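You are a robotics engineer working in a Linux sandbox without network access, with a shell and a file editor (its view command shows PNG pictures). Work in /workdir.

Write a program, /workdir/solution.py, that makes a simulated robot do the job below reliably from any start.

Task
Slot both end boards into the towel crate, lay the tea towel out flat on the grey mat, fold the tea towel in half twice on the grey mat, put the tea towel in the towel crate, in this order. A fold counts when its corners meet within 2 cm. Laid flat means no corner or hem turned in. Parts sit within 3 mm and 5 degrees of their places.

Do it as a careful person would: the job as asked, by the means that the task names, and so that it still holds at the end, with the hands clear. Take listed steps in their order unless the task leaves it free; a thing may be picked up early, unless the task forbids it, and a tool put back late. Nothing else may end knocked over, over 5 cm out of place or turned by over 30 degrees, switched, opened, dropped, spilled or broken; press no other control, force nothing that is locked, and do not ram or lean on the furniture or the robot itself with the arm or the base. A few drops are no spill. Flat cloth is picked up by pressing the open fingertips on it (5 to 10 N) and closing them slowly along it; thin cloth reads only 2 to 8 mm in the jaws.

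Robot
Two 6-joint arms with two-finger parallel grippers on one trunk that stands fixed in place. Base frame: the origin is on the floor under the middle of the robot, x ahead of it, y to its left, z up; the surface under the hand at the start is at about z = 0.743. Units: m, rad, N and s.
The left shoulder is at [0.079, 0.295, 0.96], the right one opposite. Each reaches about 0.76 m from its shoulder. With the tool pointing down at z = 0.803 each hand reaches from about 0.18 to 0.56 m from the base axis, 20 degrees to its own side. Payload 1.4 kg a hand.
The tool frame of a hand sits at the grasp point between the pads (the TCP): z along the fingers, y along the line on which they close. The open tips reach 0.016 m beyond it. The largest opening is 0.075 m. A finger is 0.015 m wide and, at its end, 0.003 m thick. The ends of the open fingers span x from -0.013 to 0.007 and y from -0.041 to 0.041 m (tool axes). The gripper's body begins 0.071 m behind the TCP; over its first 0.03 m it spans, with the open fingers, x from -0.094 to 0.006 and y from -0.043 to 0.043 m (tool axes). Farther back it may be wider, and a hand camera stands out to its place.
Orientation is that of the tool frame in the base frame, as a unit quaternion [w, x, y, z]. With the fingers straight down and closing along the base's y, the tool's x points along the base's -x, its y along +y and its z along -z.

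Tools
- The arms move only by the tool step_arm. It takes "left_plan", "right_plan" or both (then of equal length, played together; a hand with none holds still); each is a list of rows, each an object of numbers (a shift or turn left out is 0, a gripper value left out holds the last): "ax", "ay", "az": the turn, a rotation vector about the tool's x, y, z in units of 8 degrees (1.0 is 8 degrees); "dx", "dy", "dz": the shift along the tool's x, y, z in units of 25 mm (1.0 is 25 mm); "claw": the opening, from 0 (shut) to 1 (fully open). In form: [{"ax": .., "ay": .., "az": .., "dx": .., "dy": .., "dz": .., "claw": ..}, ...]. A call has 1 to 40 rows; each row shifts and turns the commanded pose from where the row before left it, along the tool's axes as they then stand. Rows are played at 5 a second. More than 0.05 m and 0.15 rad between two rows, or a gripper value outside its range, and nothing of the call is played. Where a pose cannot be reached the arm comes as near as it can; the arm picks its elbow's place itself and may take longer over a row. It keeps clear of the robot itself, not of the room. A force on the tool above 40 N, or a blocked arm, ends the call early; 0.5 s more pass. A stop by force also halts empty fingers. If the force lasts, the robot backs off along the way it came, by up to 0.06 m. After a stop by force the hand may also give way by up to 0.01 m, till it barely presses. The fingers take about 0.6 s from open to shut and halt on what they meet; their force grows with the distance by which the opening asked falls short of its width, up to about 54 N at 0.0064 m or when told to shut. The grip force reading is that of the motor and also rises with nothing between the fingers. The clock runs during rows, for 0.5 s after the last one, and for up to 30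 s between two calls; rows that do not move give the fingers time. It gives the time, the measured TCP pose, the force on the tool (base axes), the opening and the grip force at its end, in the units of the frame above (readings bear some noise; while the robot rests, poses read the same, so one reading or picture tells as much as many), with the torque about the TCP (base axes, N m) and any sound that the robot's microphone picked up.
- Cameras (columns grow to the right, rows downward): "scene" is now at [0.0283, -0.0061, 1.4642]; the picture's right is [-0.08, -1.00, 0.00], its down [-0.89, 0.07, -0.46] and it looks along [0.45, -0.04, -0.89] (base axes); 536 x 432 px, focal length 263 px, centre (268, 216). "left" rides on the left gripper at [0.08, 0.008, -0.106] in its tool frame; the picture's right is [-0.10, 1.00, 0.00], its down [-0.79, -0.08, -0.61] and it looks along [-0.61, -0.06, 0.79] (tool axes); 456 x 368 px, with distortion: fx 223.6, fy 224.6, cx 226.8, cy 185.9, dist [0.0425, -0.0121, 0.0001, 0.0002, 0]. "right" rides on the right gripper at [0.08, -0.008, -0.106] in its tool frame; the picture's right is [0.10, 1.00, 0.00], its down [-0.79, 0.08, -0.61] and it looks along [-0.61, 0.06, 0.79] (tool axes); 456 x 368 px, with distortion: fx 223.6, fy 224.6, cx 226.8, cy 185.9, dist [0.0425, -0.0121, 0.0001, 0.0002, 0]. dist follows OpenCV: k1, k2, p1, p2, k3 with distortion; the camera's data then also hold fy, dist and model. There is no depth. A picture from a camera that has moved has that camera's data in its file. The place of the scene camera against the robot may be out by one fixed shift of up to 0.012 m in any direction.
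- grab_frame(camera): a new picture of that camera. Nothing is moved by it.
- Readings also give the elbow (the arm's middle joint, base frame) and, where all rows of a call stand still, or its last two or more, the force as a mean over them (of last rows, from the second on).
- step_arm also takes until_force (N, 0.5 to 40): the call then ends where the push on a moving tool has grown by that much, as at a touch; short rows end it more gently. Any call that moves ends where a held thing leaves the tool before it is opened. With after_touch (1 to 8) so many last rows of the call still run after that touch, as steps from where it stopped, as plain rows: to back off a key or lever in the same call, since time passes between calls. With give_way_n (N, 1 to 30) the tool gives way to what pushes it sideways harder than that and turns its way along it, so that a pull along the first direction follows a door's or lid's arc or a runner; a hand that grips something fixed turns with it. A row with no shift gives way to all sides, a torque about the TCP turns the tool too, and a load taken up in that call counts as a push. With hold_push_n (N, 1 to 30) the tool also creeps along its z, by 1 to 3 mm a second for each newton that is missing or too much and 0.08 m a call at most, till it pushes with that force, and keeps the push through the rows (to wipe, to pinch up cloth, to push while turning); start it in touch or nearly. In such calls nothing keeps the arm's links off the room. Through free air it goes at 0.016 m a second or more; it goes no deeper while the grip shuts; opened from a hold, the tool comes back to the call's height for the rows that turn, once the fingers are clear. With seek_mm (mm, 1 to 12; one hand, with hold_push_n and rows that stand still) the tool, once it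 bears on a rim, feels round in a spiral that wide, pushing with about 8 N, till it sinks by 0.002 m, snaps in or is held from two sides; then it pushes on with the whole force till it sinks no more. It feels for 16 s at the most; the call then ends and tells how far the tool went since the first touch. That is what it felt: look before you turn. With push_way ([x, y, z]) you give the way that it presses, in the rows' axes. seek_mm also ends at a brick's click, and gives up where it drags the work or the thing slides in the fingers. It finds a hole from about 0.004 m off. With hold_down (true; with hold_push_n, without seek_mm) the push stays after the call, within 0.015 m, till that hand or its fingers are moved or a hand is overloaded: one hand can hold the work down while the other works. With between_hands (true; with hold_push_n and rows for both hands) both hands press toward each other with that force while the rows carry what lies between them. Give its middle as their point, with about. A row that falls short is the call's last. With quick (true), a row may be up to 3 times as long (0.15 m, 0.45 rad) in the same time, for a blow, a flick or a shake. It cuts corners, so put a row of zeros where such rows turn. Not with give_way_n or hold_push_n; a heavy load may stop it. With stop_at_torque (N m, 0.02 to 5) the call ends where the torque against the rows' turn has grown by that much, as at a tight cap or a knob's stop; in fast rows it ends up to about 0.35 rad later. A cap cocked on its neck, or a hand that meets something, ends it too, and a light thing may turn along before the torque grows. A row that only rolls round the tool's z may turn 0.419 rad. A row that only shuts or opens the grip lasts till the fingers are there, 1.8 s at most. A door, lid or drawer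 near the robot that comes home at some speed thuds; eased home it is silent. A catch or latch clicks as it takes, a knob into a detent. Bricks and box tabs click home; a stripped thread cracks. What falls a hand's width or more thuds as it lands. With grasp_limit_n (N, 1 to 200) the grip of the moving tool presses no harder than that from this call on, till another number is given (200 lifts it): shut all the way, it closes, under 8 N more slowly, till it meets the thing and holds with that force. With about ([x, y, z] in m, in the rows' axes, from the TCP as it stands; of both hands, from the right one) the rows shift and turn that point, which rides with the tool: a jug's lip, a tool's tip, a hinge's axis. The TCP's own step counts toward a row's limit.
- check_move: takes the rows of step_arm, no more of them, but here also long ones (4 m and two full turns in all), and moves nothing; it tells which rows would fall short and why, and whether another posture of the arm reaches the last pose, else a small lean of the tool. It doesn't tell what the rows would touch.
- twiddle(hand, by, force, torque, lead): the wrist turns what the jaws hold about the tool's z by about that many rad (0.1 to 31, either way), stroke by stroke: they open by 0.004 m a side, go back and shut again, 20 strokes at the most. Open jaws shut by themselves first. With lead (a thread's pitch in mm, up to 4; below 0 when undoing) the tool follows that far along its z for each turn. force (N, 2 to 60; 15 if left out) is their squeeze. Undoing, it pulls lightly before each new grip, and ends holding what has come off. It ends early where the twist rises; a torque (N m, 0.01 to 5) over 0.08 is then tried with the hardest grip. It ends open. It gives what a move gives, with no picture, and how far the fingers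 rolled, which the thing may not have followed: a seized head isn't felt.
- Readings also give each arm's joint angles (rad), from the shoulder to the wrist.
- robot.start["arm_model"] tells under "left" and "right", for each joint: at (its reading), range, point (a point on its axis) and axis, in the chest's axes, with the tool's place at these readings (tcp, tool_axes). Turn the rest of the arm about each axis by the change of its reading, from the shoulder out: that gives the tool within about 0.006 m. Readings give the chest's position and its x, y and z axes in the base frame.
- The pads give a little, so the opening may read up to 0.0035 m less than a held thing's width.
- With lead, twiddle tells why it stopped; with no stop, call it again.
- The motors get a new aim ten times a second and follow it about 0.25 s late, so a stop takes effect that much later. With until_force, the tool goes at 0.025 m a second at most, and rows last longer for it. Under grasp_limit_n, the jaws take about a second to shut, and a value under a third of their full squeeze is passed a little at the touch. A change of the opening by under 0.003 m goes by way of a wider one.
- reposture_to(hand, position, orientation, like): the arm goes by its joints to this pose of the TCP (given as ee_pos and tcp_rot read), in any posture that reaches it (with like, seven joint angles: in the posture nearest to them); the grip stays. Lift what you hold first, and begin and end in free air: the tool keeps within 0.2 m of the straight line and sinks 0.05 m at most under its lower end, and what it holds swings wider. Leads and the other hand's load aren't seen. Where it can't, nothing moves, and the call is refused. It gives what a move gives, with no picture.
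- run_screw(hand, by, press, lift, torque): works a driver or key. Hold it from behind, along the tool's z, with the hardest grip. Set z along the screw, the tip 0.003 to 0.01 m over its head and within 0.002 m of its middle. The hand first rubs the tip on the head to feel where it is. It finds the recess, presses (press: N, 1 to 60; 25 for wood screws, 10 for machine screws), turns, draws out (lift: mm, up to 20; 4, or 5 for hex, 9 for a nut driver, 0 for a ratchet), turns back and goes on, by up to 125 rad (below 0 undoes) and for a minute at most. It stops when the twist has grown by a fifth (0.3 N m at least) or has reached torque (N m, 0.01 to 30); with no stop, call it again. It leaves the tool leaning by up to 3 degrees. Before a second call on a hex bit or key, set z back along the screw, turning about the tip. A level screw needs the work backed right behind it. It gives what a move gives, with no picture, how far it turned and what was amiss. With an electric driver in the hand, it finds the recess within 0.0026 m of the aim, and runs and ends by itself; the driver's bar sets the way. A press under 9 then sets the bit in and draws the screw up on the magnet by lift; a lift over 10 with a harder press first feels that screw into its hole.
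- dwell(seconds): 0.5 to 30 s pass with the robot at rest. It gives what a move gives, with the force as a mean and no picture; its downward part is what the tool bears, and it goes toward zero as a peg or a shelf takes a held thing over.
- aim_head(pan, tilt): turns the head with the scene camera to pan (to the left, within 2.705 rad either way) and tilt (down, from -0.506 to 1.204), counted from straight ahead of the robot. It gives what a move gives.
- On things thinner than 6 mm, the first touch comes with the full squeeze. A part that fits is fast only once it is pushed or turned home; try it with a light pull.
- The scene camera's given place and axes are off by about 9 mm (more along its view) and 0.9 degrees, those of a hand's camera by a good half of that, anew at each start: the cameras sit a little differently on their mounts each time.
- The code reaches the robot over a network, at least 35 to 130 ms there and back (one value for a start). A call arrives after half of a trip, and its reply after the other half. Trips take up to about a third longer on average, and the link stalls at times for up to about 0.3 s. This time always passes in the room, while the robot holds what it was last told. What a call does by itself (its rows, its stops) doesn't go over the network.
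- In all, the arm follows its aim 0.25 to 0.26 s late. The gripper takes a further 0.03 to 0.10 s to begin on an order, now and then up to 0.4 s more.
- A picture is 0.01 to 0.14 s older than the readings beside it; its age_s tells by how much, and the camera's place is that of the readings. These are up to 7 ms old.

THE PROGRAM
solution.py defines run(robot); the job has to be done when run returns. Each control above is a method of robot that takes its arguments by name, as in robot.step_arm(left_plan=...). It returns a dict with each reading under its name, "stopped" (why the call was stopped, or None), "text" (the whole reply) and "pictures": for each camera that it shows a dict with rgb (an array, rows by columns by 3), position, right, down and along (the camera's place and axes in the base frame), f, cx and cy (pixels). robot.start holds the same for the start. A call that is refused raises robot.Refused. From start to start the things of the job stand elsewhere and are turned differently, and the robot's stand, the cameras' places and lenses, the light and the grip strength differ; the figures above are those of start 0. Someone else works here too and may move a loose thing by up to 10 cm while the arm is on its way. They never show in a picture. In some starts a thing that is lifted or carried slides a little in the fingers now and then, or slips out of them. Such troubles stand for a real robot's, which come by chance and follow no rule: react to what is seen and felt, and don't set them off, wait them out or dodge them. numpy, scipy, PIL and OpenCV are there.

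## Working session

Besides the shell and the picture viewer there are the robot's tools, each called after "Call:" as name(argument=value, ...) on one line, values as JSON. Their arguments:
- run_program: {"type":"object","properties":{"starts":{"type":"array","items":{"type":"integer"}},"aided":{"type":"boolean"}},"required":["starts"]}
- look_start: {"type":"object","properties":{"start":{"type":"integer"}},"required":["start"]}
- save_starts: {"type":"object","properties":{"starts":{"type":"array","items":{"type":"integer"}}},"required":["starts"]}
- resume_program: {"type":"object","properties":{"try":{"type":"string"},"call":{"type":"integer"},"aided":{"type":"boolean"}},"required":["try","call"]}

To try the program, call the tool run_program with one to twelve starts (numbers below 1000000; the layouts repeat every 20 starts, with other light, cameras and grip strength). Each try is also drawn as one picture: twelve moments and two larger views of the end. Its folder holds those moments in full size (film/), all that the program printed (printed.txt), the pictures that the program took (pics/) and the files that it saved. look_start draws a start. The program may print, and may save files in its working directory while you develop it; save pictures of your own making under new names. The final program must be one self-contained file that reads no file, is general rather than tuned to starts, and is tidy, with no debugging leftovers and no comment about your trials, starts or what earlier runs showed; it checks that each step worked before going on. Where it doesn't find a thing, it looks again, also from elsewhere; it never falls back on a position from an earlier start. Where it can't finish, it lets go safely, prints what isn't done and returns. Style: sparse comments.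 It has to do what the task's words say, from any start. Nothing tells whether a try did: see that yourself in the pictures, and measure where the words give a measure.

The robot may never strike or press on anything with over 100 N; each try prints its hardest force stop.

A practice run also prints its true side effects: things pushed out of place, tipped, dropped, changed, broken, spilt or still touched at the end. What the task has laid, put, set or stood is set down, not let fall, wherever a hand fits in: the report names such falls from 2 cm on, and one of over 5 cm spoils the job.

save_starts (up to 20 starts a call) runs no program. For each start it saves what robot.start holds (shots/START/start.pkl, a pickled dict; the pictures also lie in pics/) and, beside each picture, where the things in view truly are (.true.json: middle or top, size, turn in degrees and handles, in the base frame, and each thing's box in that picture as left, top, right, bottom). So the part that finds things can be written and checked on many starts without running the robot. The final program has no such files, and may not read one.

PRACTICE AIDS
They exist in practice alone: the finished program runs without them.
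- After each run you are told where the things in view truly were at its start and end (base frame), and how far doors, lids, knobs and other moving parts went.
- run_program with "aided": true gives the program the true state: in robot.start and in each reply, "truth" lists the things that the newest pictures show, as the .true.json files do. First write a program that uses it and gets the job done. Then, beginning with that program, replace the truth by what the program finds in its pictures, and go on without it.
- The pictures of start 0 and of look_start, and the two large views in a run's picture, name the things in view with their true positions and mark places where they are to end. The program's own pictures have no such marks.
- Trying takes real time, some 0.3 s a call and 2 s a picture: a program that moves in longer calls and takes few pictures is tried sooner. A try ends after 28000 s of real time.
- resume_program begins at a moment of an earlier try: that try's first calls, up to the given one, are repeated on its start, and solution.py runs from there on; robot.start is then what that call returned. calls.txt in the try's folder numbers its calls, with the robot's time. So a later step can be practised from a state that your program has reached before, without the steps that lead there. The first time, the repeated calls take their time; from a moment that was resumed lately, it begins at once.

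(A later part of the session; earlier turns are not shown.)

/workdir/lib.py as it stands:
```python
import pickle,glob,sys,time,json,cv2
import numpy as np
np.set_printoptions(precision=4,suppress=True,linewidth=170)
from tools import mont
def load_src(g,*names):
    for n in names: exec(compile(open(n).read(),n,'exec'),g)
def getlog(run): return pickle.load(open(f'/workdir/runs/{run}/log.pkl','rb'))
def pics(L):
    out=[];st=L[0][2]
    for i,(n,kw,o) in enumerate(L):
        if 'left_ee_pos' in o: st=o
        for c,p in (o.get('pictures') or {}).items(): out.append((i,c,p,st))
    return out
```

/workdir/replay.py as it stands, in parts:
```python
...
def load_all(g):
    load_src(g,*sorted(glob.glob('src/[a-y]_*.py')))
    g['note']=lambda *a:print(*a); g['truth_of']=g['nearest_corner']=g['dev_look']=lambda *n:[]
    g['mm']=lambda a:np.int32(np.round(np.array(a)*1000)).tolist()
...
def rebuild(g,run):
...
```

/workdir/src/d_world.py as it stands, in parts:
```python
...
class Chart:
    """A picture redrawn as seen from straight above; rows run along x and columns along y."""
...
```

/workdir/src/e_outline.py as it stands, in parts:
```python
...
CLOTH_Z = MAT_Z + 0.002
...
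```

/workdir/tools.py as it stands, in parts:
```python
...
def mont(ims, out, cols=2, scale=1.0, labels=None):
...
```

```bash
cd /workdir && for s in 8 11; do echo "=== $s"; grep -v "ease\|sight\|fits\|grip \|took\|boards\|stood\|hanging\|gather\|drift" runs/040_start$s/out.txt | cut -c1-215 | sed 's/, /,/g'; done
```

```text
=== 8
! BOARDS DONE 177
[108 177s] look 0.23 0.24 [0.0,0.0,0.3,0.0] [249,208,126,107] [[56,45,0],[89,-73,0],[-98,-21,0],[-47,49,0]] gaps [122,86,194]
[112 190s] pinch {'left': ([461,335],-47,0.06,0.0,'c0:63',0.0048)}
[119 210s] pinch {'right': ([419,119],94,0.06,0.0,'c2:56',0.0046)}
[123 216s] taut 0.0262 0.232
[132 241s] pinch {'left': ([461,-171],-134,0.06,0.0,'c1:16',0.0034)}
[136 246s] taut 0.0197 0.3391
[145 269s] pinch {'right': ([404,-6],99,0.042,0.78,'c3:102',0.0026)}
[149 274s] taut 0.0153 0.3567
[158 298s] pinch {'left': ([442,-126],-124,0.042,0.45,'c1:29',0.0024)}
[163 305s] taut 0.0145 0.4047
[170 318s] neighbours [([280,-265,745],0.56,0.42),([583,45,745],0.41,0.3)]
[174 329s] pinch {'right': ([497,19],157,0.06,0.0,'c0:63',0.0016)}
[177 334s] taut 0.015 0.2323
[179 339s] failed the towel does not come open
[184 348s] look 0.24 0.23 [0.4,0.0,0.0,0.0] [261,189,85,158] [[-129,-16,-2],[112,-34,-2],[72,22,-2],[-55,28,7]] gaps [242,128,242]
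[188 360s] pinch {'right': ([401,-209],89,0.042,0.65,'c0:30',0.0019)}
[195 380s] pinch {'left': ([416,-140],-106,0.06,0.0,'c3:76',0.0023)}
[200 387s] taut 0.0185 0.3901
[207 400s] neighbours [([523,-216,745],0.76,0.42)]
[211 410s] pinch {'right': ([497,-163],96,0.042,0.76,'c1:28',0.0027)}
[215 416s] taut 0.0135 0.3805
[222 429s] look 0.77 0.69 [0.0,0.0,0.0,0.6] [326,399,298,219] [[173,112,-2],[171,-169,1],[-161,17,1],[-183,40,-2]] gaps [281,32,411]
[222 429s] VAR {'kind': 0.0,'press': 8.0,'fall': 0.04,'rskim': 0.0,'rtaut': -0.005}
[222 429s] relay True
[227 441s] pinch {'left': ([464,64],-48,0.06,0.0,'c3:79',0.0028),'right': ([374,-169],33,0.06,0.0,'c0:58',0.0025)}
[231 444s] taut 0.0122 0.2515
[238 464s] look 0.79 0.74 [0.0,0.0,0.0,0.0] [330,387,247,264] [[147,150,-5],[162,-95,-5],[-192,-134,10],[-118,79,0]] gaps [246,226,443]
[238 464s] VAR {'kind': 0.0,'press': 8.0,'fall': 0.055,'rskim': 0.0,'rtaut': -0.005}
[238 464s] relay False
[243 476s] pinch {'left': ([568,66],-142,0.06,0.0,'c2:57',0.0029),'right': ([476,-196],124,0.06,0.0,'c1:66',0.0027)}
[248 480s] taut 0.0135 0.2915
[255 498s] look 0.85 0.8 [0.0,0.9,0.0,0.0] [373,384,271,262] [[-211,127,-7],[-141,-116,2],[191,-126,11],[162,114,-7]] gaps [253,242,475]
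[255 498s] VAR {'kind': 0.0,'press': 8.0,'fall': 0.04,'rskim': 0.035,'rtaut': 0.008}
[255 498s] relay True
[260 510s] pinch {'left': ([369,73],-62,0.06,0.0,'c3:66',0.0024),'right': ([251,-190],76,0.042,0.89,'c0:40',0.0021)}
[265 514s] taut 0.0132 0.3022
[265 514s] failed the left hand cannot reach [0.8  0.01 1.07]
[269 520s] look 0.84 0.78 [0.0,0.8,0.0,0.2] [337,387,274,277] [[-192,137,-7],[-136,-114,2],[192,-124,11],[137,101,-7]] gaps [257,232,465]
[269 520s] VAR {'kind': 1.0,'press': 8.0,'fall': 0.04,'rskim': 0.0,'rtaut': -0.005}
[269 520s] relay False
[274 532s] pinch {'left': ([539,46],-148,0.06,0.0,'c2:58',0.0038),'right': ([454,-208],116,0.06,0.0,'c1:59',0.0033)}
[280 538s] taut 0.0184 0.2865
[287 556s] look 0.76 0.71 [0.0,0.5,0.0,0.0] [380,340,274,256] [[211,-127,-5],[113,109,16],[-156,117,-5],[-169,-100,-5]] gaps [256,218,441]
[287 556s] VAR {'kind': 0.0,'press': 4.0,'fall': 0.04,'rskim': 0.0,'rtaut': 0.008}
[287 556s] relay True
[292 567s] pinch {'left': ([378,47],-55,0.06,0.0,'c3:50',0.0027),'right': ([287,-226],84,0.042,0.49,'c0:37',0.0025)}
[297 571s] taut 0.0132 0.2988
[304 590s] look 0.94 0.88 [0.0,0.6,0.0,0.5] [351,405,293,298] [[222,-146,-2],[149,126,-4],[-226,125,12],[-145,-104,-4]] gaps [282,243,524]
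[304 590s] VAR {'over': 0.0,'layers': 2.5,'hover': 0.0026,'sweep': 0.015}
[311 609s] pinch {'left': ([471,131],9,0.045,0.0,'c3:97',0.002),'right': ([392,-244],178,0.045,0.0,'c0:99',0.0023)}
[316 614s] taut 0.0114 0.3892
[323 630s] FOLD1 0.53 0.51 [0.5,0.8,0.0,0.3] [433,460,137,139] [[-228,-12,-4],[-190,7,0],[227,-6,3],[191,11,1]] gaps [42,40,455]
[330 646s] stroke [29,-27] [29,-27,-1] 60 [-8.3,5.6,4.8]
[334 653s] moved [[0,0,0],[0,0,0],[38,-27,2],[21,-18,-1]]
[341 668s] stroke [-5,-42] [0,-42,0] 60 [2.6,3.0,3.5]
[345 675s] moved [[-1,-14,0],[-3,-33,2],[2,4,0],[1,1,1]]
[347 679s] FIX1 0.52 0.5 [0.8,0.0,0.0,0.2] [437,435,140,140] [[216,-8,-5],[195,1,1],[-218,2,4],[-193,5,0]] gaps [24,25,434]
[347 679s] failed the towel is out of reach
[348 679s] look 0.52 0.5 [0.7,0.0,0.0,0.1] [437,434,143,139] [[216,-8,-5],[195,1,1],[-218,2,4],[-193,6,0]] gaps [24,25,434]
[352 692s] pinch {'left': ([329,85],15,0.042,0.72,'c2:132',0.0025)}
[359 712s] pinch {'right': ([479,15],77,0.06,0.0,'c0:61',0.0046)}
[363 717s] taut 0.0211 0.3351
[367 730s] failed the right hand holds no cloth
[369 733s] look 0.38 0.32 [0.2,0.0,0.0,0.7] [412,314,144,192] [[-121,63,100],[-141,12,79],[164,41,-98],[98,-115,-81]] gaps [59,170,354]
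[373 743s] pinch {'right': ([381,-413],-144,0.042,0.73,'c3:27',0.0026)}
[382 765s] pinch {'left': ([504,-157],-129,0.042,0.43,'c1:28',0.0024)}
[388 773s] taut 0.0163 0.446
[395 785s] neighbours [([518,-154,745],0.64,0.39),([488,22,745],0.39,0.24)]
[399 796s] pinch {'right': ([474,-112],120,0.042,0.64,'c2:32',0.0022)}
[402 800s] taut 0.0128 0.3267
=== 11
[30 44s] failed stopped in row 6 (left hand): the held thing left the tool; the commanded pose is now the measured one
[121 210s] failed stopped in row 6 (right hand): the held thing left the tool; the commanded pose is now the measured one
! BOARDS DONE 316
[176 316s] look 0.22 0.24 [0.0,0.0,0.2,0.0] [206,207,150,105] [[62,36,0],[78,-84,0],[-100,-7,0],[-40,55,0]] gaps [122,86,194]
[180 329s] pinch {'left': ([468,348],-43,0.06,0.0,'c0:66',0.0049)}
[187 350s] pinch {'right': ([461,139],96,0.06,0.0,'c3:50',0.0033)}
[192 356s] taut 0.0201 0.2625
[201 381s] pinch {'left': ([390,-153],-118,0.042,0.51,'c0:87',0.0021)}
[206 387s] taut 0.0216 0.3584
[215 410s] pinch {'right': ([429,27],84,0.06,0.0,'c2:78',0.0033)}
[219 416s] taut 0.0245 0.3293
[228 440s] pinch {'left': ([412,-133],-10,0.042,0.7,'c1:90',0.003)}
[232 447s] taut 0.0209 0.3455
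[234 451s] failed the towel does not come open
[239 462s] look 0.21 0.21 [0.0,0.0,0.0,0.0] [118,215,147,189] [[104,-18,-1],[82,7,3],[-73,7,-1],[-112,4,1]] gaps [34,39,217]
[243 477s] pinch {'left': ([373,82],-35,0.06,0.0,'c1:68',0.0032)}
[250 497s] pinch {'right': ([498,38],128,0.06,0.0,'c3:36',0.0023)}
[255 504s] taut 0.011 0.3672
[262 517s] neighbours []
[266 528s] pinch {'left': ([321,96],-146,0.06,0.0,'c0:56',0.0071)}
[270 534s] taut 0.0224 0.321
[277 548s] look 0.29 0.25 [0.2,0.0,0.0,0.0] [348,347,74,124] [[-185,-36,-10],[-138,5,26],[129,21,-4],[194,11,-10]] gaps [72,66,382]
[281 559s] pinch {'right': ([583,-169],89,0.06,0.0,'c3:27',0.0045)}
[288 579s] pinch {'left': ([441,-167],-129,0.06,0.0,'c1:44',0.0025)}
[293 586s] taut 0.0138 0.3609
[300 598s] neighbours [([534,24,745],0.79,0.26)]
[304 610s] pinch {'right': ([478,49],141,0.042,0.79,'c0:31',0.0028)}
[308 616s] taut 0.0263 0.2055
[317 640s] pinch {'left': ([437,-122],-135,0.06,0.0,'c2:29',0.0038)}
[321 646s] taut 0.0161 0.3694
[328 659s] neighbours [([292,-246,745],0.32,0.39),([484,-36,745],0.71,0.26)]
[332 670s] pinch {'right': ([430,-11],139,0.042,0.71,'c1:31',0.0024)}
[341 680s] taut 0.0261 0.3296
[348 695s] look 0.54 0.5 [0.0,0.8,0.0,0.0] [383,345,322,65] [[-233,75,-5],[-84,-187,-7],[129,90,10],[188,22,2]] gaps [302,91,424]
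[352 708s] pinch {'right': ([353,-172],-39,0.042,0.79,'c0:33',0.0026)}
[361 730s] pinch {'left': ([480,-116],-155,0.042,0.88,'c2:33',0.0023)}
[366 737s] taut 0.0154 0.4666
[373 750s] neighbours [([528,-145,745],0.67,0.41)]
[377 761s] pinch {'right': ([487,-102],118,0.042,0.67,'c1:30',0.0025)}
[380 765s] taut 0.0126 0.3465
[387 779s] look 0.93 0.88 [0.0,0.7,0.0,0.3] [414,372,339,288] [[-230,-146,1],[-163,161,-6],[209,119,-5],[184,-134,9]] gaps [314,254,513]
[387 779s] VAR {'kind': 0.0,'press': 8.0,'fall': 0.04,'rskim': 0.0,'rtaut': -0.005}
[387 779s] relay True
[392 790s] pinch {'left': ([373,91],-41,0.06,0.0,'c3:60',0.0027),'right': ([304,-232],89,0.042,0.75,'c0:45',0.0025)}
[397 794s] taut 0.0151 0.3387
[404 814s] look 0.90 0.85 [0.0,0.8,0.5,0.7] [415,408,306,285] [[223,134,-1],[178,-141,-2],[-229,-137,-2],[-172,143,7]] gaps [279,286,527]
[404 814s] VAR {'kind': 0.0,'press': 4.0,'fall': 0.04,'rskim': 0.035,'rtaut': 0.008}
[404 814s] relay False
[409 826s] pinch {'left': ([631,87],-103,0.042,0.65,'c2:31',0.0018),'right': ([540,-210],88,0.042,0.49,'c1:32',0.0027)}
[416 832s] taut 0.0126 0.3471
[423 850s] look 1.01 0.96 [0.0,0.9,0.8,0.3] [419,443,307,304] [[218,-149,-1],[202,155,-4],[-233,143,-4],[-187,-150,7]] gaps [304,297,538]
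[423 850s] VAR {'kind': 0.0,'press': 4.0,'fall': 0.055,'rskim': 0.035,'rtaut': 0.008}
[423 850s] relay True
[428 861s] pinch {'left': ([369,110],-60,0.06,0.0,'c3:58',0.0027),'right': ([259,-196],81,0.042,0.86,'c0:45',0.0025)}
[433 866s] taut 0.0119 0.3394
[433 866s] failed the left hand cannot reach [0.81 0.04 1.08]
[437 872s] look 0.98 0.93 [0.0,0.5,0.7,0.4] [389,440,309,276] [[209,-145,-1],[190,166,-2],[-238,121,-2],[-161,-142,6]] gaps [311,274,520]
[437 872s] VAR {'kind': 0.0,'press': 4.0,'fall': 0.055,'rskim': 0.0,'rtaut': 0.008}
[437 872s] relay False
[442 884s] pinch {'left': ([606,78],-104,0.042,0.37,'c2:43',0.0022),'right': ([530,-247],73,0.042,0.73,'c1:26',0.0027)}
[448 889s] taut 0.0152 0.3566
```

```bash
cd /workdir && for s in 9 12 13 14 16 17; do echo "=== $s"; grep -v "ease\|sight\|fits\|grip \|took\|boards\|stood\|hanging\|gather\|drift\|second board" runs/040_start$s/out.txt | cut -c1-175 | sed 's/, /,/g' | sed "s/'//g" | awk '/look/{sub(/\[\[.*/,"")}1'; done
```

```text
=== 9
[180 244s] failed the first board does not find its slots
! BOARDS DONE 304
[217 304s] look 0.23 0.24 [0.0,0.0,0.2,0.0] [252,206,130,100] 
[221 316s] pinch {left: ([460,361],-40,0.06,0.0,c0:69,0.0046)}
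[228 337s] pinch {right: ([428,151],101,0.06,0.0,c2:59,0.003)}
[233 343s] taut 0.0259 0.2557
[242 368s] pinch {left: ([421,-147],-127,0.06,0.0,c1:53,0.0033)}
[247 374s] taut 0.0241 0.3457
[256 396s] pinch {right: ([381,37],106,0.042,0.56,c2:109,0.0018)}
[260 402s] taut 0.0218 0.3383
[269 427s] pinch {left: ([439,-108],-114,0.042,0.61,c1:34,0.0018)}
[274 433s] taut 0.0166 0.3885
[281 446s] neighbours [([586,105,745],0.56,0.3)]
[285 456s] pinch {right: ([435,-155],140,0.06,0.0,c3:38,0.0024)}
[289 462s] taut 0.0147 0.3645
[296 476s] look 0.64 0.56 [0.8,0.7,0.0,0.0] [433,81,309,377] 
[296 476s] VAR {kind: 0.0,press: 4.0,fall: 0.04,rskim: 0.035,rtaut: 0.008}
[296 476s] relay True
[301 487s] pinch {left: ([579,104],-139,0.042,0.82,c1:36,0.0024),right: ([347,-124],46,0.042,0.72,c2:36,0.0026)}
[307 492s] taut 0.0192 0.3436
[314 511s] look 1.00 0.95 [0.9,0.6,0.0,0.0] [438,393,319,302] 
[314 511s] VAR {kind: 0.0,press: 8.0,fall: 0.04,rskim: 0.0,rtaut: -0.005}
[314 511s] relay False
[319 523s] pinch {left: ([564,86],-146,0.06,0.0,c0:61,0.0018),right: ([514,-214],139,0.06,0.0,c3:60,0.0026)}
[325 528s] taut 0.0201 0.3193
[332 546s] look 0.92 0.86 [0.4,0.6,0.1,0.0] [449,391,300,271] 
[332 546s] VAR {kind: 1.0,press: 8.0,fall: 0.04,rskim: 0.035,rtaut: 0.008}
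[332 546s] relay True
[337 556s] pinch {left: ([348,138],-67,0.042,0.43,c1:52,0.0022),right: ([278,-215],38,0.042,0.56,c2:49,0.0028)}
[342 560s] taut 0.0141 0.3695
[349 580s] look 1.02 0.97 [0.0,0.5,0.0,0.7] [415,423,293,316] 
[349 580s] VAR {kind: 1.0,press: 4.0,fall: 0.055,rskim: 0.035,rtaut: -0.005}
[349 580s] relay False
[354 591s] pinch {left: ([582,102],-149,0.042,0.69,c0:52,0.0022),right: ([509,-226],124,0.06,0.0,c3:59,0.0029)}
[358 594s] taut 0.0111 0.3404
[365 613s] look 1.02 0.97 [0.0,0.7,0.0,0.8] [416,420,269,306] 
[365 613s] VAR {over: 1.0,layers: 4.0,hover: 0.002,sweep: 0.015}
[372 628s] pinch {left: ([474,148],-8,0.045,0.0,c0:124,0.0022),right: ([369,-243],172,0.045,0.0,c2:118,0.0024)}
[377 632s] taut 0.0111 0.4124
[384 649s] FOLD1 0.54 0.52 [0.7,0.6,0.0,0.0] [433,419,148,166] [[223,-11,-3],[194,6,9],[-230,-4,-3],[-188,9,-3]] gaps [36,44,453]
[390 662s] stroke [26,-21] [27,-21,-1] 37 [-2.0,2.4,0.3]
[394 669s] moved [[4,-2,0],[2,-1,-1],[0,0,0],[0,0,0]]
[401 684s] stroke [2,-44] [5,-43,1] 61 [0.0,3.7,4.6]
[405 690s] moved [[41,-23,6],[8,0,-4],[1,-3,0],[9,-31,0]]
[407 694s] FIX1 0.51 0.48 [0.8,0.6,0.0,0.3] [427,426,168,140] [[204,-1,3],[209,-9,4],[-214,0,-3],[-200,10,-3]] gaps [10,17,423]
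[420 710s] scooped 420 0
[421 715s] goal [371,84,743] [371,84,767] 4
[424 725s] FOLD2 0.27 0.25 [0.3,0.5,0.5,0.0] [204,220,174,147] [[10,10,-7],[16,1,-5],[-42,-3,0],[16,-8,12]] gaps [11,60,60]
[428 733s] FIX2 0.27 0.25 [0.3,0.5,0.5,0.5] [204,236,173,144] [[10,10,-7],[16,1,-5],[-42,-3,0],[16,-8,12]] gaps [11,60,60]
[429 733s] look 0.27 0.25 [0.3,0.3,0.5,0.5] [206,235,171,143] 
[433 747s] pinch {right: ([462,0],110,0.042,0.48,c2:137,0.0021)}
[440 767s] pinch {left: ([371,-215],-141,0.06,0.0,c3:14,0.0037)}
[443 772s] taut 0.0191 0.248
[452 796s] pinch {right: ([402,177],113,0.042,0.79,c2:122,0.0018)}
[457 803s] taut 0.0211 0.2303
[466 828s] pinch {left: ([445,-188],-151,0.042,0.48,c3:26,0.0001)}
[471 837s] pinch {left: ([443,-205],-151,0.054,0.48,c3:44,0.0013)}
[477 845s] taut 0.0174 0.3313
[490 870s] pinch {right: ([449,27],107,0.042,0.79,c1:30,0.0019)}
[496 878s] taut 0.0166 0.5022
[503 890s] neighbours [([526,-136,745],0.81,0.25),([566,57,745],0.72,0.41)]
[507 901s] pinch {left: ([518,15],-121,0.042,0.72,c2:26,0.0023)}
[510 906s] taut 0.0136 0.3432
=== 12
! BOARDS DONE 202
[131 202s] look 0.23 0.24 [0.0,0.0,0.2,0.0] [247,208,123,107] 
[135 214s] pinch {left: ([467,351],-46,0.06,0.0,c0:70,0.0061)}
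[142 235s] pinch {right: ([422,132],115,0.06,0.0,c2:42,0.003)}
[143 239s] failed the left hand holds no cloth
[144 242s] failed again stopped in row 11 (left hand): the arm was blocked; the commanded pose is now the measured one
[147 246s] look 0.36 0.33 [0.0,0.7,0.7,0.0] [398,346,120,103] 
[151 260s] pinch {right: ([453,-63],-10,0.042,0.74,c3:53,0.0022)}
[152 262s] failed right hand out of reach,approached as far as the arm can: row 6 (row 6: the arm cant take that pose from this posture; short by 0.032 m and 0.035 rad)
[157 272s] look 0.28 0.26 [0.2,0.0,0.0,0.2] [335,232,100,149] 
[161 285s] pinch {right: ([342,-207],14,0.06,0.0,c3:78,0.003)}
[168 306s] pinch {left: ([377,-227],-137,0.06,0.0,c1:5,0.0)}
[171 308s] failed the towel is no longer where it was seen
[177 326s] look 0.26 0.25 [0.0,0.0,0.0,0.4] [234,239,144,132] 
[181 339s] pinch {right: ([417,-46],153,0.042,0.43,c1:82,0.0038)}
[185 354s] failed stopped in row 24 (left hand): the force on the tool passed its limit at 40 N (the readings are from after the stop); the commanded pose is now the measured 
[191 370s] look 0.22 0.22 [0.0,0.0,0.0,0.1] [236,239,53,146] 
[195 381s] pinch {right: ([351,-189],112,0.06,0.0,c0:60,0.0042)}
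[202 402s] pinch {left: ([387,-202],-110,0.042,0.49,c3:47,0.0022)}
[207 408s] taut 0.0182 0.3171
[216 431s] pinch {right: ([495,-3],121,0.042,0.81,c1:38,0.0024)}
[222 438s] taut 0.0162 0.4162
[229 451s] neighbours [([536,-135,745],0.88,0.25),([492,116,745],0.83,0.4)]
[233 462s] pinch {left: ([451,75],-117,0.042,0.83,c2:30,0.0025)}
[236 466s] taut 0.0151 0.3427
[243 480s] look 0.99 0.94 [0.8,0.8,0.0,0.2] [438,374,295,322] 
[243 480s] VAR {kind: 0.0,press: 8.0,fall: 0.055,rskim: 0.0,rtaut: -0.005}
[243 480s] relay True
[248 491s] pinch {left: ([297,87],-91,0.042,0.84,c3:36,0.0023),right: ([324,-245],95,0.042,0.77,c0:40,0.0025)}
[252 494s] taut 0.0113 0.3361
[259 513s] look 0.93 0.88 [0.9,0.7,0.0,0.8] [426,421,272,296] 
[259 513s] VAR {kind: 1.0,press: 8.0,fall: 0.055,rskim: 0.0,rtaut: 0.008}
[259 513s] relay False
[264 526s] pinch {left: ([591,77],-149,0.042,0.82,c2:31,0.0021),right: ([498,-230],114,0.06,0.0,c1:70,0.0023)}
[269 530s] taut 0.0157 0.3314
[276 548s] look 1.01 0.96 [0.9,0.9,0.0,0.8] [434,390,307,316] 
[276 548s] VAR {kind: 1.0,press: 4.0,fall: 0.04,rskim: 0.035,rtaut: -0.005}
[276 548s] relay True
[281 558s] pinch {left: ([358,127],-54,0.042,0.93,c3:48,0.0027),right: ([305,-227],36,0.042,0.86,c0:10,0.0)}
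[286 567s] pinch {right: ([322,-206],36,0.054,0.86,c0:44,0.0019)}
[291 571s] taut 0.0183 0.3383
[291 571s] failed the left hand cannot reach [0.81 0.04 1.07]
[295 577s] look 0.95 0.89 [0.5,0.0,0.0,0.8] [421,372,253,310] 
[295 577s] VAR {kind: 1.0,press: 8.0,fall: 0.04,rskim: 0.0,rtaut: 0.008}
[295 577s] relay False
[300 590s] pinch {left: ([588,89],-144,0.042,0.78,c2:39,0.0019),right: ([512,-192],142,0.06,0.0,c1:69,0.0022)}
[304 593s] taut 0.0165 0.2868
[311 612s] look 0.96 0.91 [0.8,0.0,0.0,0.9] [403,400,281,309] 
[311 612s] VAR {over: 1.0,layers: 4.0,hover: 0.002,sweep: 0.03}
[317 631s] pinch {left: ([484,106],-9,0.045,0.0,c2:131,0.0025),right: ([384,-271],172,0.045,0.0,c1:110,0.0021)}
[323 636s] taut 0.0181 0.4013
[330 653s] FOLD1 0.54 0.53 [0.6,0.6,0.7,0.0] [437,433,158,165] [[-225,0,-1],[-203,4,-3],[222,-15,-5],[206,10,10]] gaps [22,33,448]
[337 668s] stroke [29,-7] [30,-6,0] 51 [-6.8,3.0,4.5]
[341 674s] moved [[0,0,0],[0,-1,0],[30,-6,1],[7,2,-16]]
[349 689s] stroke [3,-21] [4,-22,1] 38 [0.8,3.2,3.0]
[353 696s] moved [[2,-8,-3],[4,-21,0],[2,-1,0],[2,-2,0]]
[355 700s] FIX1 0.54 0.51 [0.9,0.5,0.7,0.9] [437,439,164,160] [[-221,3,0],[-213,5,1],[218,-7,0],[216,-1,-2]] gaps [8,6,439]
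[368 720s] scooped 422 0
[369 726s] goal [386,76,743] [387,77,763] 4
[372 736s] FOLD2 0.28 0.27 [0.5,0.6,0.8,0.6] [219,228,168,169] [[-6,2,9],[3,1,6],[2,-4,-6],[1,1,-8]] gaps [10,5,19]
[381 751s] stroke [-5,7] [-2,9,1] 31 [6.4,-4.7,0.7]
[385 757s] moved [[-1,3,1],[0,1,-2],[0,0,0],[0,0,0]]
[387 761s] FIX2 0.28 0.26 [0.4,0.7,0.9,0.6] [217,227,166,171] [[-4,2,10],[3,1,4],[1,-4,-6],[0,1,-8]] gaps [10,5,19]
[400 778s] scooped 420 0
[409 798s] STOWED 0.29 0.25 [0.2,0.1,0.7,0.3] [246,252,145,163] [[-13,2,8],[1,-13,9],[3,6,-8],[8,6,-10]] gaps [21,5,28]
[416 810s] stroke [17,3] [16,5,0] 31 [-2.9,1.3,2.3]
[420 816s] moved [[15,5,1],[11,2,-4],[0,0,0],[0,0,0]]
[422 819s] FIX3 0.28 0.26 [0.4,0.0,0.5,0.0] [228,224,160,156] [[-4,-1,10],[5,-14,6],[-3,7,-7],[2,7,-9]] gaps [17,5,26]
! END 26
=== 13
[44 75s] failed stopped in row 10 (right hand): the held thing left the tool; the commanded pose is now the measured one
! BOARDS DONE 199
[119 199s] look 0.23 0.24 [0.0,0.0,0.2,0.0] [209,206,145,111] 
[123 212s] pinch {left: ([447,340],-41,0.06,0.0,c0:64,0.0063)}
[130 232s] pinch {right: ([429,118],98,0.06,0.0,c2:59,0.0028)}
[134 238s] taut 0.0192 0.2465
[143 262s] pinch {left: ([390,-157],-101,0.042,0.91,c1:56,0.0028)}
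[148 268s] taut 0.0281 0.3548
[159 291s] pinch {right: ([444,26],101,0.06,0.0,c3:44,0.0037)}
[163 297s] taut 0.0184 0.3638
[170 311s] neighbours [([538,69,745],0.9,0.38),([310,158,745],0.15,0.38)]
[174 322s] pinch {left: ([499,25],-115,0.042,0.9,c0:30,0.0024)}
[178 327s] taut 0.0181 0.335
[185 341s] look 0.75 0.71 [0.9,0.0,0.0,0.1] [392,381,182,324] 
[185 341s] VAR {kind: 0.0,press: 8.0,fall: 0.055,rskim: 0.035,rtaut: 0.008}
[185 341s] relay True
[190 354s] pinch {left: ([313,2],-68,0.042,0.95,c1:42,0.0024),right: ([483,-273],22,0.06,0.0,c2:51,0.006)}
[195 358s] taut 0.0126 0.3362
[202 379s] look 0.90 0.86 [0.9,0.0,0.6,0.2] [407,404,276,288] 
[202 379s] VAR {kind: 1.0,press: 4.0,fall: 0.055,rskim: 0.0,rtaut: 0.008}
[202 379s] relay False
[207 391s] pinch {left: ([538,36],-159,0.06,0.0,c0:37,0.0028),right: ([487,-302],161,0.042,0.56,c3:38,0.0025)}
[207 391s] failed the left hand holds no cloth
[211 398s] look 0.22 0.38 [0.0,0.4,0.0,0.0] [301,288,89,71] 
[213 405s] failed the towel is no longer where it was seen
CRASH ,line 2007,in run
    try: _run(SPY)
         ~~~~^^^^^
  File "solution.py",line 1962,in run
    sh=sheet(look)
  File "solution.py",line 1951,in sheet
    b.park(); sh=Sheet(H.outline()); c,o=towel_truth(w); u=unit(sh.corners[1].point-sh.corners[0].point); v=np.cross(UP,u); m=c.mean(0)-sh.centre
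                 ~~~~~^^^^^^^^^^^^^
  File "solution.py",line 1333,in __init__
    outmost = Corner(outline.points[(outline.points @ inward).argmin()],inward,0.0)
                                    ~~~~~~~~~~~~~~~~~~~~~~~~~~~~~~~~^^
ValueError: attempt to get argmin of an empty sequence

=== 14
[29 44s] failed the left hand has missed the first board
[71 166s] look 0.24 0.24 [0.0,0.0,0.1,0.0] [233,207,149,121] 
[75 176s] pinch {left: ([428,305],-81,0.06,0.0,c0:86,0.0059)}
[82 197s] pinch {right: ([470,117],150,0.042,0.6,c2:6,0.0025)}
[86 203s] taut 0.0163 0.2754
[95 227s] pinch {left: ([411,-135],-136,0.06,0.0,c0:35,0.0043)}
[99 233s] taut 0.0187 0.3513
[108 256s] pinch {right: ([444,71],92,0.042,0.57,c3:38,0.0037)}
[112 262s] taut 0.0122 0.3148
[121 287s] pinch {left: ([430,-145],-146,0.06,0.0,c1:38,0.0039)}
[126 293s] taut 0.0214 0.3611
[133 306s] neighbours [([283,-224,745],0.73,0.37),([512,-120,745],0.92,0.34)]
[137 317s] pinch {right: ([465,-80],122,0.042,0.92,c2:26,0.0025)}
[140 322s] taut 0.029 0.2616
[142 328s] failed the towel does not come open
[147 337s] look 0.22 0.21 [0.0,0.0,0.0,0.0] [125,226,196,222] 
[151 349s] pinch {right: ([359,-212],55,0.06,0.0,c2:66,0.0031)}
[160 370s] pinch {left: ([438,-121],-144,0.042,0.75,c0:35,0.0028)}
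[166 378s] taut 0.019 0.4409
[173 391s] neighbours [([512,-159,745],0.89,0.4),([514,12,745],0.81,0.27)]
[177 402s] pinch {right: ([473,-113],112,0.042,0.89,c3:28,0.0026)}
[180 406s] taut 0.0145 0.3434
[187 420s] look 0.94 0.89 [0.9,0.6,0.1,0.0] [439,341,337,294] 
[187 420s] VAR {kind: 1.0,press: 8.0,fall: 0.055,rskim: 0.035,rtaut: -0.005}
[187 420s] relay True
[192 431s] pinch {left: ([375,121],-54,0.042,0.88,c1:41,0.0021),right: ([319,-228],46,0.042,0.56,c2:54,0.0023)}
[197 435s] taut 0.0122 0.3651
[197 435s] failed the left hand cannot reach [0.81 0.05 1.08]
[201 442s] look 0.94 0.89 [0.2,0.8,0.3,0.0] [421,377,335,263] 
[201 442s] VAR {kind: 0.0,press: 4.0,fall: 0.055,rskim: 0.035,rtaut: -0.005}
[201 442s] relay False
[206 454s] pinch {left: ([584,78],-132,0.06,0.0,c0:55,0.0052),right: ([583,-196],99,0.042,0.26,c3:31,0.0029)}
[206 454s] failed the left hand holds no cloth
[210 461s] look 0.26 0.34 [0.3,0.6,0.0,0.0] [331,274,215,67] 
[214 472s] pinch {left: ([476,379],97,0.042,0.56,c2:41,0.002)}
[221 492s] pinch {right: ([476,33],84,0.06,0.0,c1:83,0.004)}
[226 499s] taut 0.0153 0.3635
[233 512s] neighbours [([520,-34,745],0.83,0.28)]
[237 524s] pinch {left: ([468,-64],-133,0.042,0.83,c3:30,0.0024)}
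[241 529s] taut 0.0222 0.2315
[250 553s] pinch {right: ([424,5],110,0.042,0.51,c1:65,0.0029)}
[256 561s] taut 0.0161 0.4114
[263 574s] neighbours [([488,-177,745],0.56,0.19),([552,62,745],0.57,0.39)]
[267 585s] pinch {left: ([506,15],-119,0.042,0.57,c2:31,0.002)}
[273 593s] taut 0.0247 0.375
[280 608s] look 0.51 0.47 [0.7,0.0,0.1,0.1] [362,395,128,287] 
[284 621s] pinch {left: ([346,52],23,0.042,0.72,c3:42,0.0022)}
[293 642s] pinch {right: ([430,23],124,0.042,0.61,c1:29,0.0024)}
[299 650s] taut 0.0187 0.4372
[306 663s] neighbours [([566,-98,745],0.62,0.3),([517,75,745],0.94,0.39),([295,168,745],0.39,0.42)]
[310 674s] pinch {left: ([467,35],-122,0.042,0.94,c2:32,0.0019)}
[314 680s] taut 0.0195 0.3419
[321 694s] look 0.43 0.39 [0.0,0.0,0.0,0.0] [444,367,60,236] 
[325 706s] pinch {right: ([620,-202],60,0.06,0.0,c1:56,0.0031)}
[332 727s] pinch {left: ([449,-232],-129,0.06,0.0,c3:6,0.002)}
[338 735s] taut 0.0181 0.3198
[347 758s] pinch {right: ([482,19],127,0.06,0.0,c0:38,0.0038)}
[352 764s] taut 0.0262 0.3692
[359 778s] neighbours [([255,166,745],0.14,0.38)]
[363 789s] pinch {left: ([438,13],-157,0.06,0.0,c3:46,0.0023)}
[366 793s] taut 0.0219 0.2491
[377 818s] pinch {right: ([448,19],132,0.042,0.9,c1:29,0.0024)}
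[382 825s] taut 0.0127 0.4477
[389 838s] neighbours [([569,-97,745],0.67,0.31),([273,176,745],0.47,0.43)]
[393 850s] pinch {left: ([414,39],-153,0.06,0.0,c2:45,0.0025)}
[397 855s] taut 0.0172 0.3271
=== 16
[203 293s] failed the first board does not find its slots
! BOARDS DONE 401
[275 401s] look 0.23 0.24 [0.0,0.0,0.3,0.0] [246,207,129,111] 
[279 413s] pinch {left: ([464,347],-43,0.06,0.0,c0:67,0.0048)}
[286 434s] pinch {right: ([436,91],5,0.06,0.0,c2:118,0.0036)}
[289 439s] taut 0.0197 0.2426
[298 463s] pinch {left: ([514,-149],-131,0.06,0.0,c0:54,0.0026)}
[302 469s] taut 0.0152 0.3611
[309 481s] neighbours []
[313 493s] pinch {right: ([375,-166],148,0.06,0.0,c3:54,0.0037)}
[316 498s] taut 0.0135 0.3074
[323 511s] look 0.37 0.35 [0.0,0.6,0.0,0.0] [257,324,130,171] 
[327 522s] pinch {right: ([496,-184],114,0.042,0.55,c2:28,0.0035)}
[334 542s] pinch {left: ([438,-178],-118,0.06,0.0,c0:36,0.0038)}
[338 548s] taut 0.0118 0.3261
[349 571s] pinch {right: ([479,8],124,0.042,0.84,c2:37,0.0021)}
[354 578s] taut 0.0202 0.4088
[361 590s] neighbours [([464,-152,745],0.66,0.18)]
[365 602s] pinch {left: ([373,104],-162,0.06,0.0,c1:57,0.0023)}
[369 608s] taut 0.0258 0.353
[376 621s] look 0.53 0.49 [0.7,0.0,0.0,0.0] [474,388,72,266] 
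[380 632s] pinch {left: ([358,125],-91,0.042,0.67,c0:27,0.0033)}
[380 632s] failed the left hand holds no cloth
[382 636s] look 0.22 0.31 [0.0,0.0,0.4,0.0] [266,238,84,140] 
[384 643s] failed the towel is no longer where it was seen
[386 646s] look 0.22 0.28 [0.0,0.0,0.7,0.0] [298,225,61,198] 
[390 659s] pinch {left: ([393,354],95,0.042,0.73,c2:27,0.003)}
[397 679s] pinch {right: ([477,8],86,0.06,0.0,c0:61,0.0034)}
[403 686s] taut 0.0159 0.403
[410 699s] neighbours [([493,36,745],0.61,0.33),([321,176,745],0.32,0.41)]
[414 710s] pinch {left: ([447,1],-124,0.042,0.61,c3:26,0.0028)}
[418 715s] taut 0.0149 0.2941
[429 739s] pinch {right: ([504,24],106,0.06,0.0,c1:52,0.0029)}
[433 745s] taut 0.014 0.3785
[440 757s] neighbours [([546,58,745],0.58,0.37),([256,187,745],0.66,0.41)]
[444 769s] pinch {left: ([487,35],-159,0.042,0.58,c2:7,0.0)}
[449 777s] pinch {left: ([466,36],-159,0.054,0.58,c2:49,0.0026)}
[452 782s] taut 0.0119 0.3049
[459 796s] look 0.77 0.69 [0.6,0.0,0.0,0.6] [388,358,217,299] 
[459 796s] VAR {kind: 0.0,press: 8.0,fall: 0.055,rskim: 0.0,rtaut: -0.005}
[459 796s] relay True
[464 807s] pinch {left: ([339,56],-91,0.042,0.55,c3:44,0.0029),right: ([438,-230],54,0.06,0.0,c0:64,0.0039)}
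[464 807s] failed the left hand holds no cloth
[468 814s] look 0.37 0.45 [0.2,0.4,0.0,0.0] [251,252,188,214] 
[470 819s] failed the towel is no longer where it was seen
CRASH ,line 2007,in run
    try: _run(SPY)
         ~~~~^^^^^
  File "solution.py",line 1962,in run
    sh=sheet(look)
  File "solution.py",line 1951,in sheet
    b.park(); sh=Sheet(H.outline()); c,o=towel_truth(w); u=unit(sh.corners[1].point-sh.corners[0].point); v=np.cross(UP,u); m=c.mean(0)-sh.centre
                 ~~~~~^^^^^^^^^^^^^
  File "solution.py",line 1333,in __init__
    outmost = Corner(outline.points[(outline.points @ inward).argmin()],inward,0.0)
                                    ~~~~~~~~~~~~~~~~~~~~~~~~~~~~~~~~^^
ValueError: attempt to get argmin of an empty sequence

=== 17
[44 80s] failed the first board has slipped out of the hand
[79 184s] look 0.23 0.24 [0.0,0.0,0.4,0.0] [250,210,125,109] 
[83 195s] pinch {left: ([453,348],-44,0.06,0.0,c0:68,0.007)}
[90 216s] pinch {right: ([430,119],144,0.06,0.0,c2:17,0.0027)}
[94 222s] taut 0.0158 0.2615
[103 247s] pinch {left: ([443,-135],-112,0.042,0.57,c0:43,0.0029)}
[107 253s] taut 0.0257 0.3478
[118 277s] pinch {right: ([538,20],95,0.06,0.0,c2:38,0.0074)}
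[123 284s] taut 0.0181 0.4375
[130 297s] neighbours [([520,-143,745],0.83,0.24),([548,48,745],0.84,0.39)]
[134 308s] pinch {left: ([500,12],-126,0.042,0.84,c1:26,0.0024)}
[138 314s] taut 0.0226 0.345
[145 328s] look 0.98 0.92 [0.8,0.7,0.0,0.6] [434,351,313,329] 
[145 328s] VAR {kind: 1.0,press: 8.0,fall: 0.055,rskim: 0.0,rtaut: -0.005}
[145 328s] relay True
[150 339s] pinch {left: ([316,101],-43,0.042,0.79,c0:7,0.0),right: ([344,-254],53,0.042,0.74,c3:38,0.0027)}
[155 348s] pinch {left: ([328,83],-43,0.054,0.79,c0:55,0.0022)}
[160 353s] taut 0.0143 0.3487
[167 372s] look 0.99 0.95 [0.3,0.7,0.6,0.6] [415,436,313,305] 
[167 372s] VAR {over: 1.0,layers: 2.5,hover: 0.002,sweep: 0.03}
[172 390s] pinch {left: ([492,130],-10,0.045,0.0,c1:122,0.0027),right: ([427,-265],166,0.045,0.0,c2:125,0.0023)}
[176 393s] taut 0.0129 0.3991
[183 410s] FOLD1 0.54 0.54 [0.6,0.7,0.7,0.6] [437,441,175,162] [[220,9,-3],[214,-14,0],[-218,-12,6],[-216,17,-3]] gaps [24,30,438]
[190 423s] stroke [19,14] [18,15,1] 32 [-6.0,1.5,1.3]
[194 430s] moved [[7,4,0],[19,11,2],[-2,1,0],[-1,0,0]]
[201 445s] stroke [27,11] [27,12,0] 43 [-11.2,-3.2,3.9]
[205 452s] moved [[0,0,0],[0,-1,0],[22,15,0],[5,3,0]]
[207 456s] FIX1 0.53 0.51 [0.8,0.6,0.7,0.8] [447,441,164,161] [[218,3,-4],[213,-6,1],[-213,-3,5],[-218,6,-4]] gaps [12,13,436]
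[219 477s] scooped 419 0
[220 483s] goal [358,90,743] [360,90,762] 2
[223 494s] FOLD2 0.28 0.26 [0.7,0.6,0.9,0.2] [212,236,166,151] [[-1,8,-7],[-5,-2,-3],[14,-4,-1],[-8,-1,11]] gaps [11,25,25]
[231 508s] stroke [-3,10] [-1,12,1] 27 [0.7,-2.8,3.1]
[235 514s] moved [[0,0,0],[0,0,-1],[0,4,1],[-6,11,3]]
[237 518s] FIX2 0.28 0.26 [0.6,0.0,0.8,0.7] [205,232,162,155] [[-5,7,-8],[-9,-3,-5],[14,-3,-1],[1,-2,13]] gaps [11,19,24]
[249 535s] scooped 420 0
[258 555s] STOWED 0.27 0.25 [0.0,0.0,0.0,0.8] [212,219,150,155] [[13,-4,-5],[-14,0,-5],[11,-2,1],[-11,6,11]] gaps [27,26,31]
[265 569s] stroke [15,7] [14,8,0] 28 [-2.7,-0.5,2.0]
[269 576s] moved [[0,1,-2],[10,5,1],[13,8,-1],[14,7,0]]
[271 578s] FIX3 0.28 0.25 [0.0,0.3,0.0,0.8] [240,217,170,152] [[4,1,-7],[-13,1,-4],[15,-5,0],[-6,4,11]] gaps [17,26,28]
! END 28
[272 578s] look 0.28 0.25 [0.0,0.3,0.0,0.8] [240,217,171,153] 
[276 589s] pinch {right: ([324,-396],2,0.042,0.77,c1:238,0.0025)}
[276 589s] failed the right hand holds no cloth
[278 592s] look 0.19 0.12 [0.2,0.0,0.0,0.0] [151,166,173,159] 
[280 595s] failed the towel is no longer where it was seen
[282 598s] look 0.16 0.17 [0.3,0.0,0.0,0.0] [171,156,114,135] 
[286 610s] pinch {right: ([245,-663],-161,0.06,0.0,c3:141,0.0024)}
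[293 634s] pinch {left: ([397,-258],8,0.06,0.0,c0:104,0.0022)}
[297 640s] taut 0.0208 0.2327
[306 664s] pinch {right: ([402,125],134,0.06,0.0,c3:34,0.0028)}
[309 670s] taut 0.0123 0.2334
[318 695s] pinch {left: ([430,-137],-143,0.042,0.77,c1:24,0.0028)}
[323 701s] taut 0.0144 0.3841
[330 714s] neighbours [([260,-234,745],0.46,0.39),([548,-20,745],0.55,0.3)]
[334 725s] pinch {right: ([496,15],132,0.042,0.55,c0:31,0.0025)}
[337 730s] taut 0.0295 0.2207
[346 755s] pinch {left: ([464,-153],-143,0.06,0.0,c2:44,0.0065)}
[351 762s] taut 0.0208 0.3577
[353 767s] failed the towel does not come open
[354 771s] failed again the left hand holds no cloth
```

```bash
cd /workdir && cat > tmp/looks.py <<'E'
# usage: looks.py cols scale tag run...   rectified scene pictures at notes with that tag
from replay import *
import re
load_all(globals()); note=lambda *a:None
ims=[];lab=[]
for run in sys.argv[4:]:
    L,b,w,goto=rebuild(globals(),run)
    for l in open(f'runs/{run}/out.txt'):
        m=re.match(r'\[(\d+) \d+s\] (%s)'%sys.argv[3],l)
        if not m: continue
        i=int(m[1])
        while L[i][0]!='grab_frame' or L[i][1]['camera']!='scene': i-=1
        v=goto(i); ch=Chart(v,CLOTH_Z,w.frames['mat'][:3,3],(.52,.62),.002)
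        ims.append(np.uint8(ch.rgb.clip(0,255))[::-1,::-1].copy()); lab.append(run.split('start')[1]+':'+str(i))
mont(ims,'tmp/v.png',int(sys.argv[1]),float(sys.argv[2]),lab)
E
./py tmp/looks.py 7 0.85 look 040_start{8,9,11,12,13,14}
```

```text
(no output)
```

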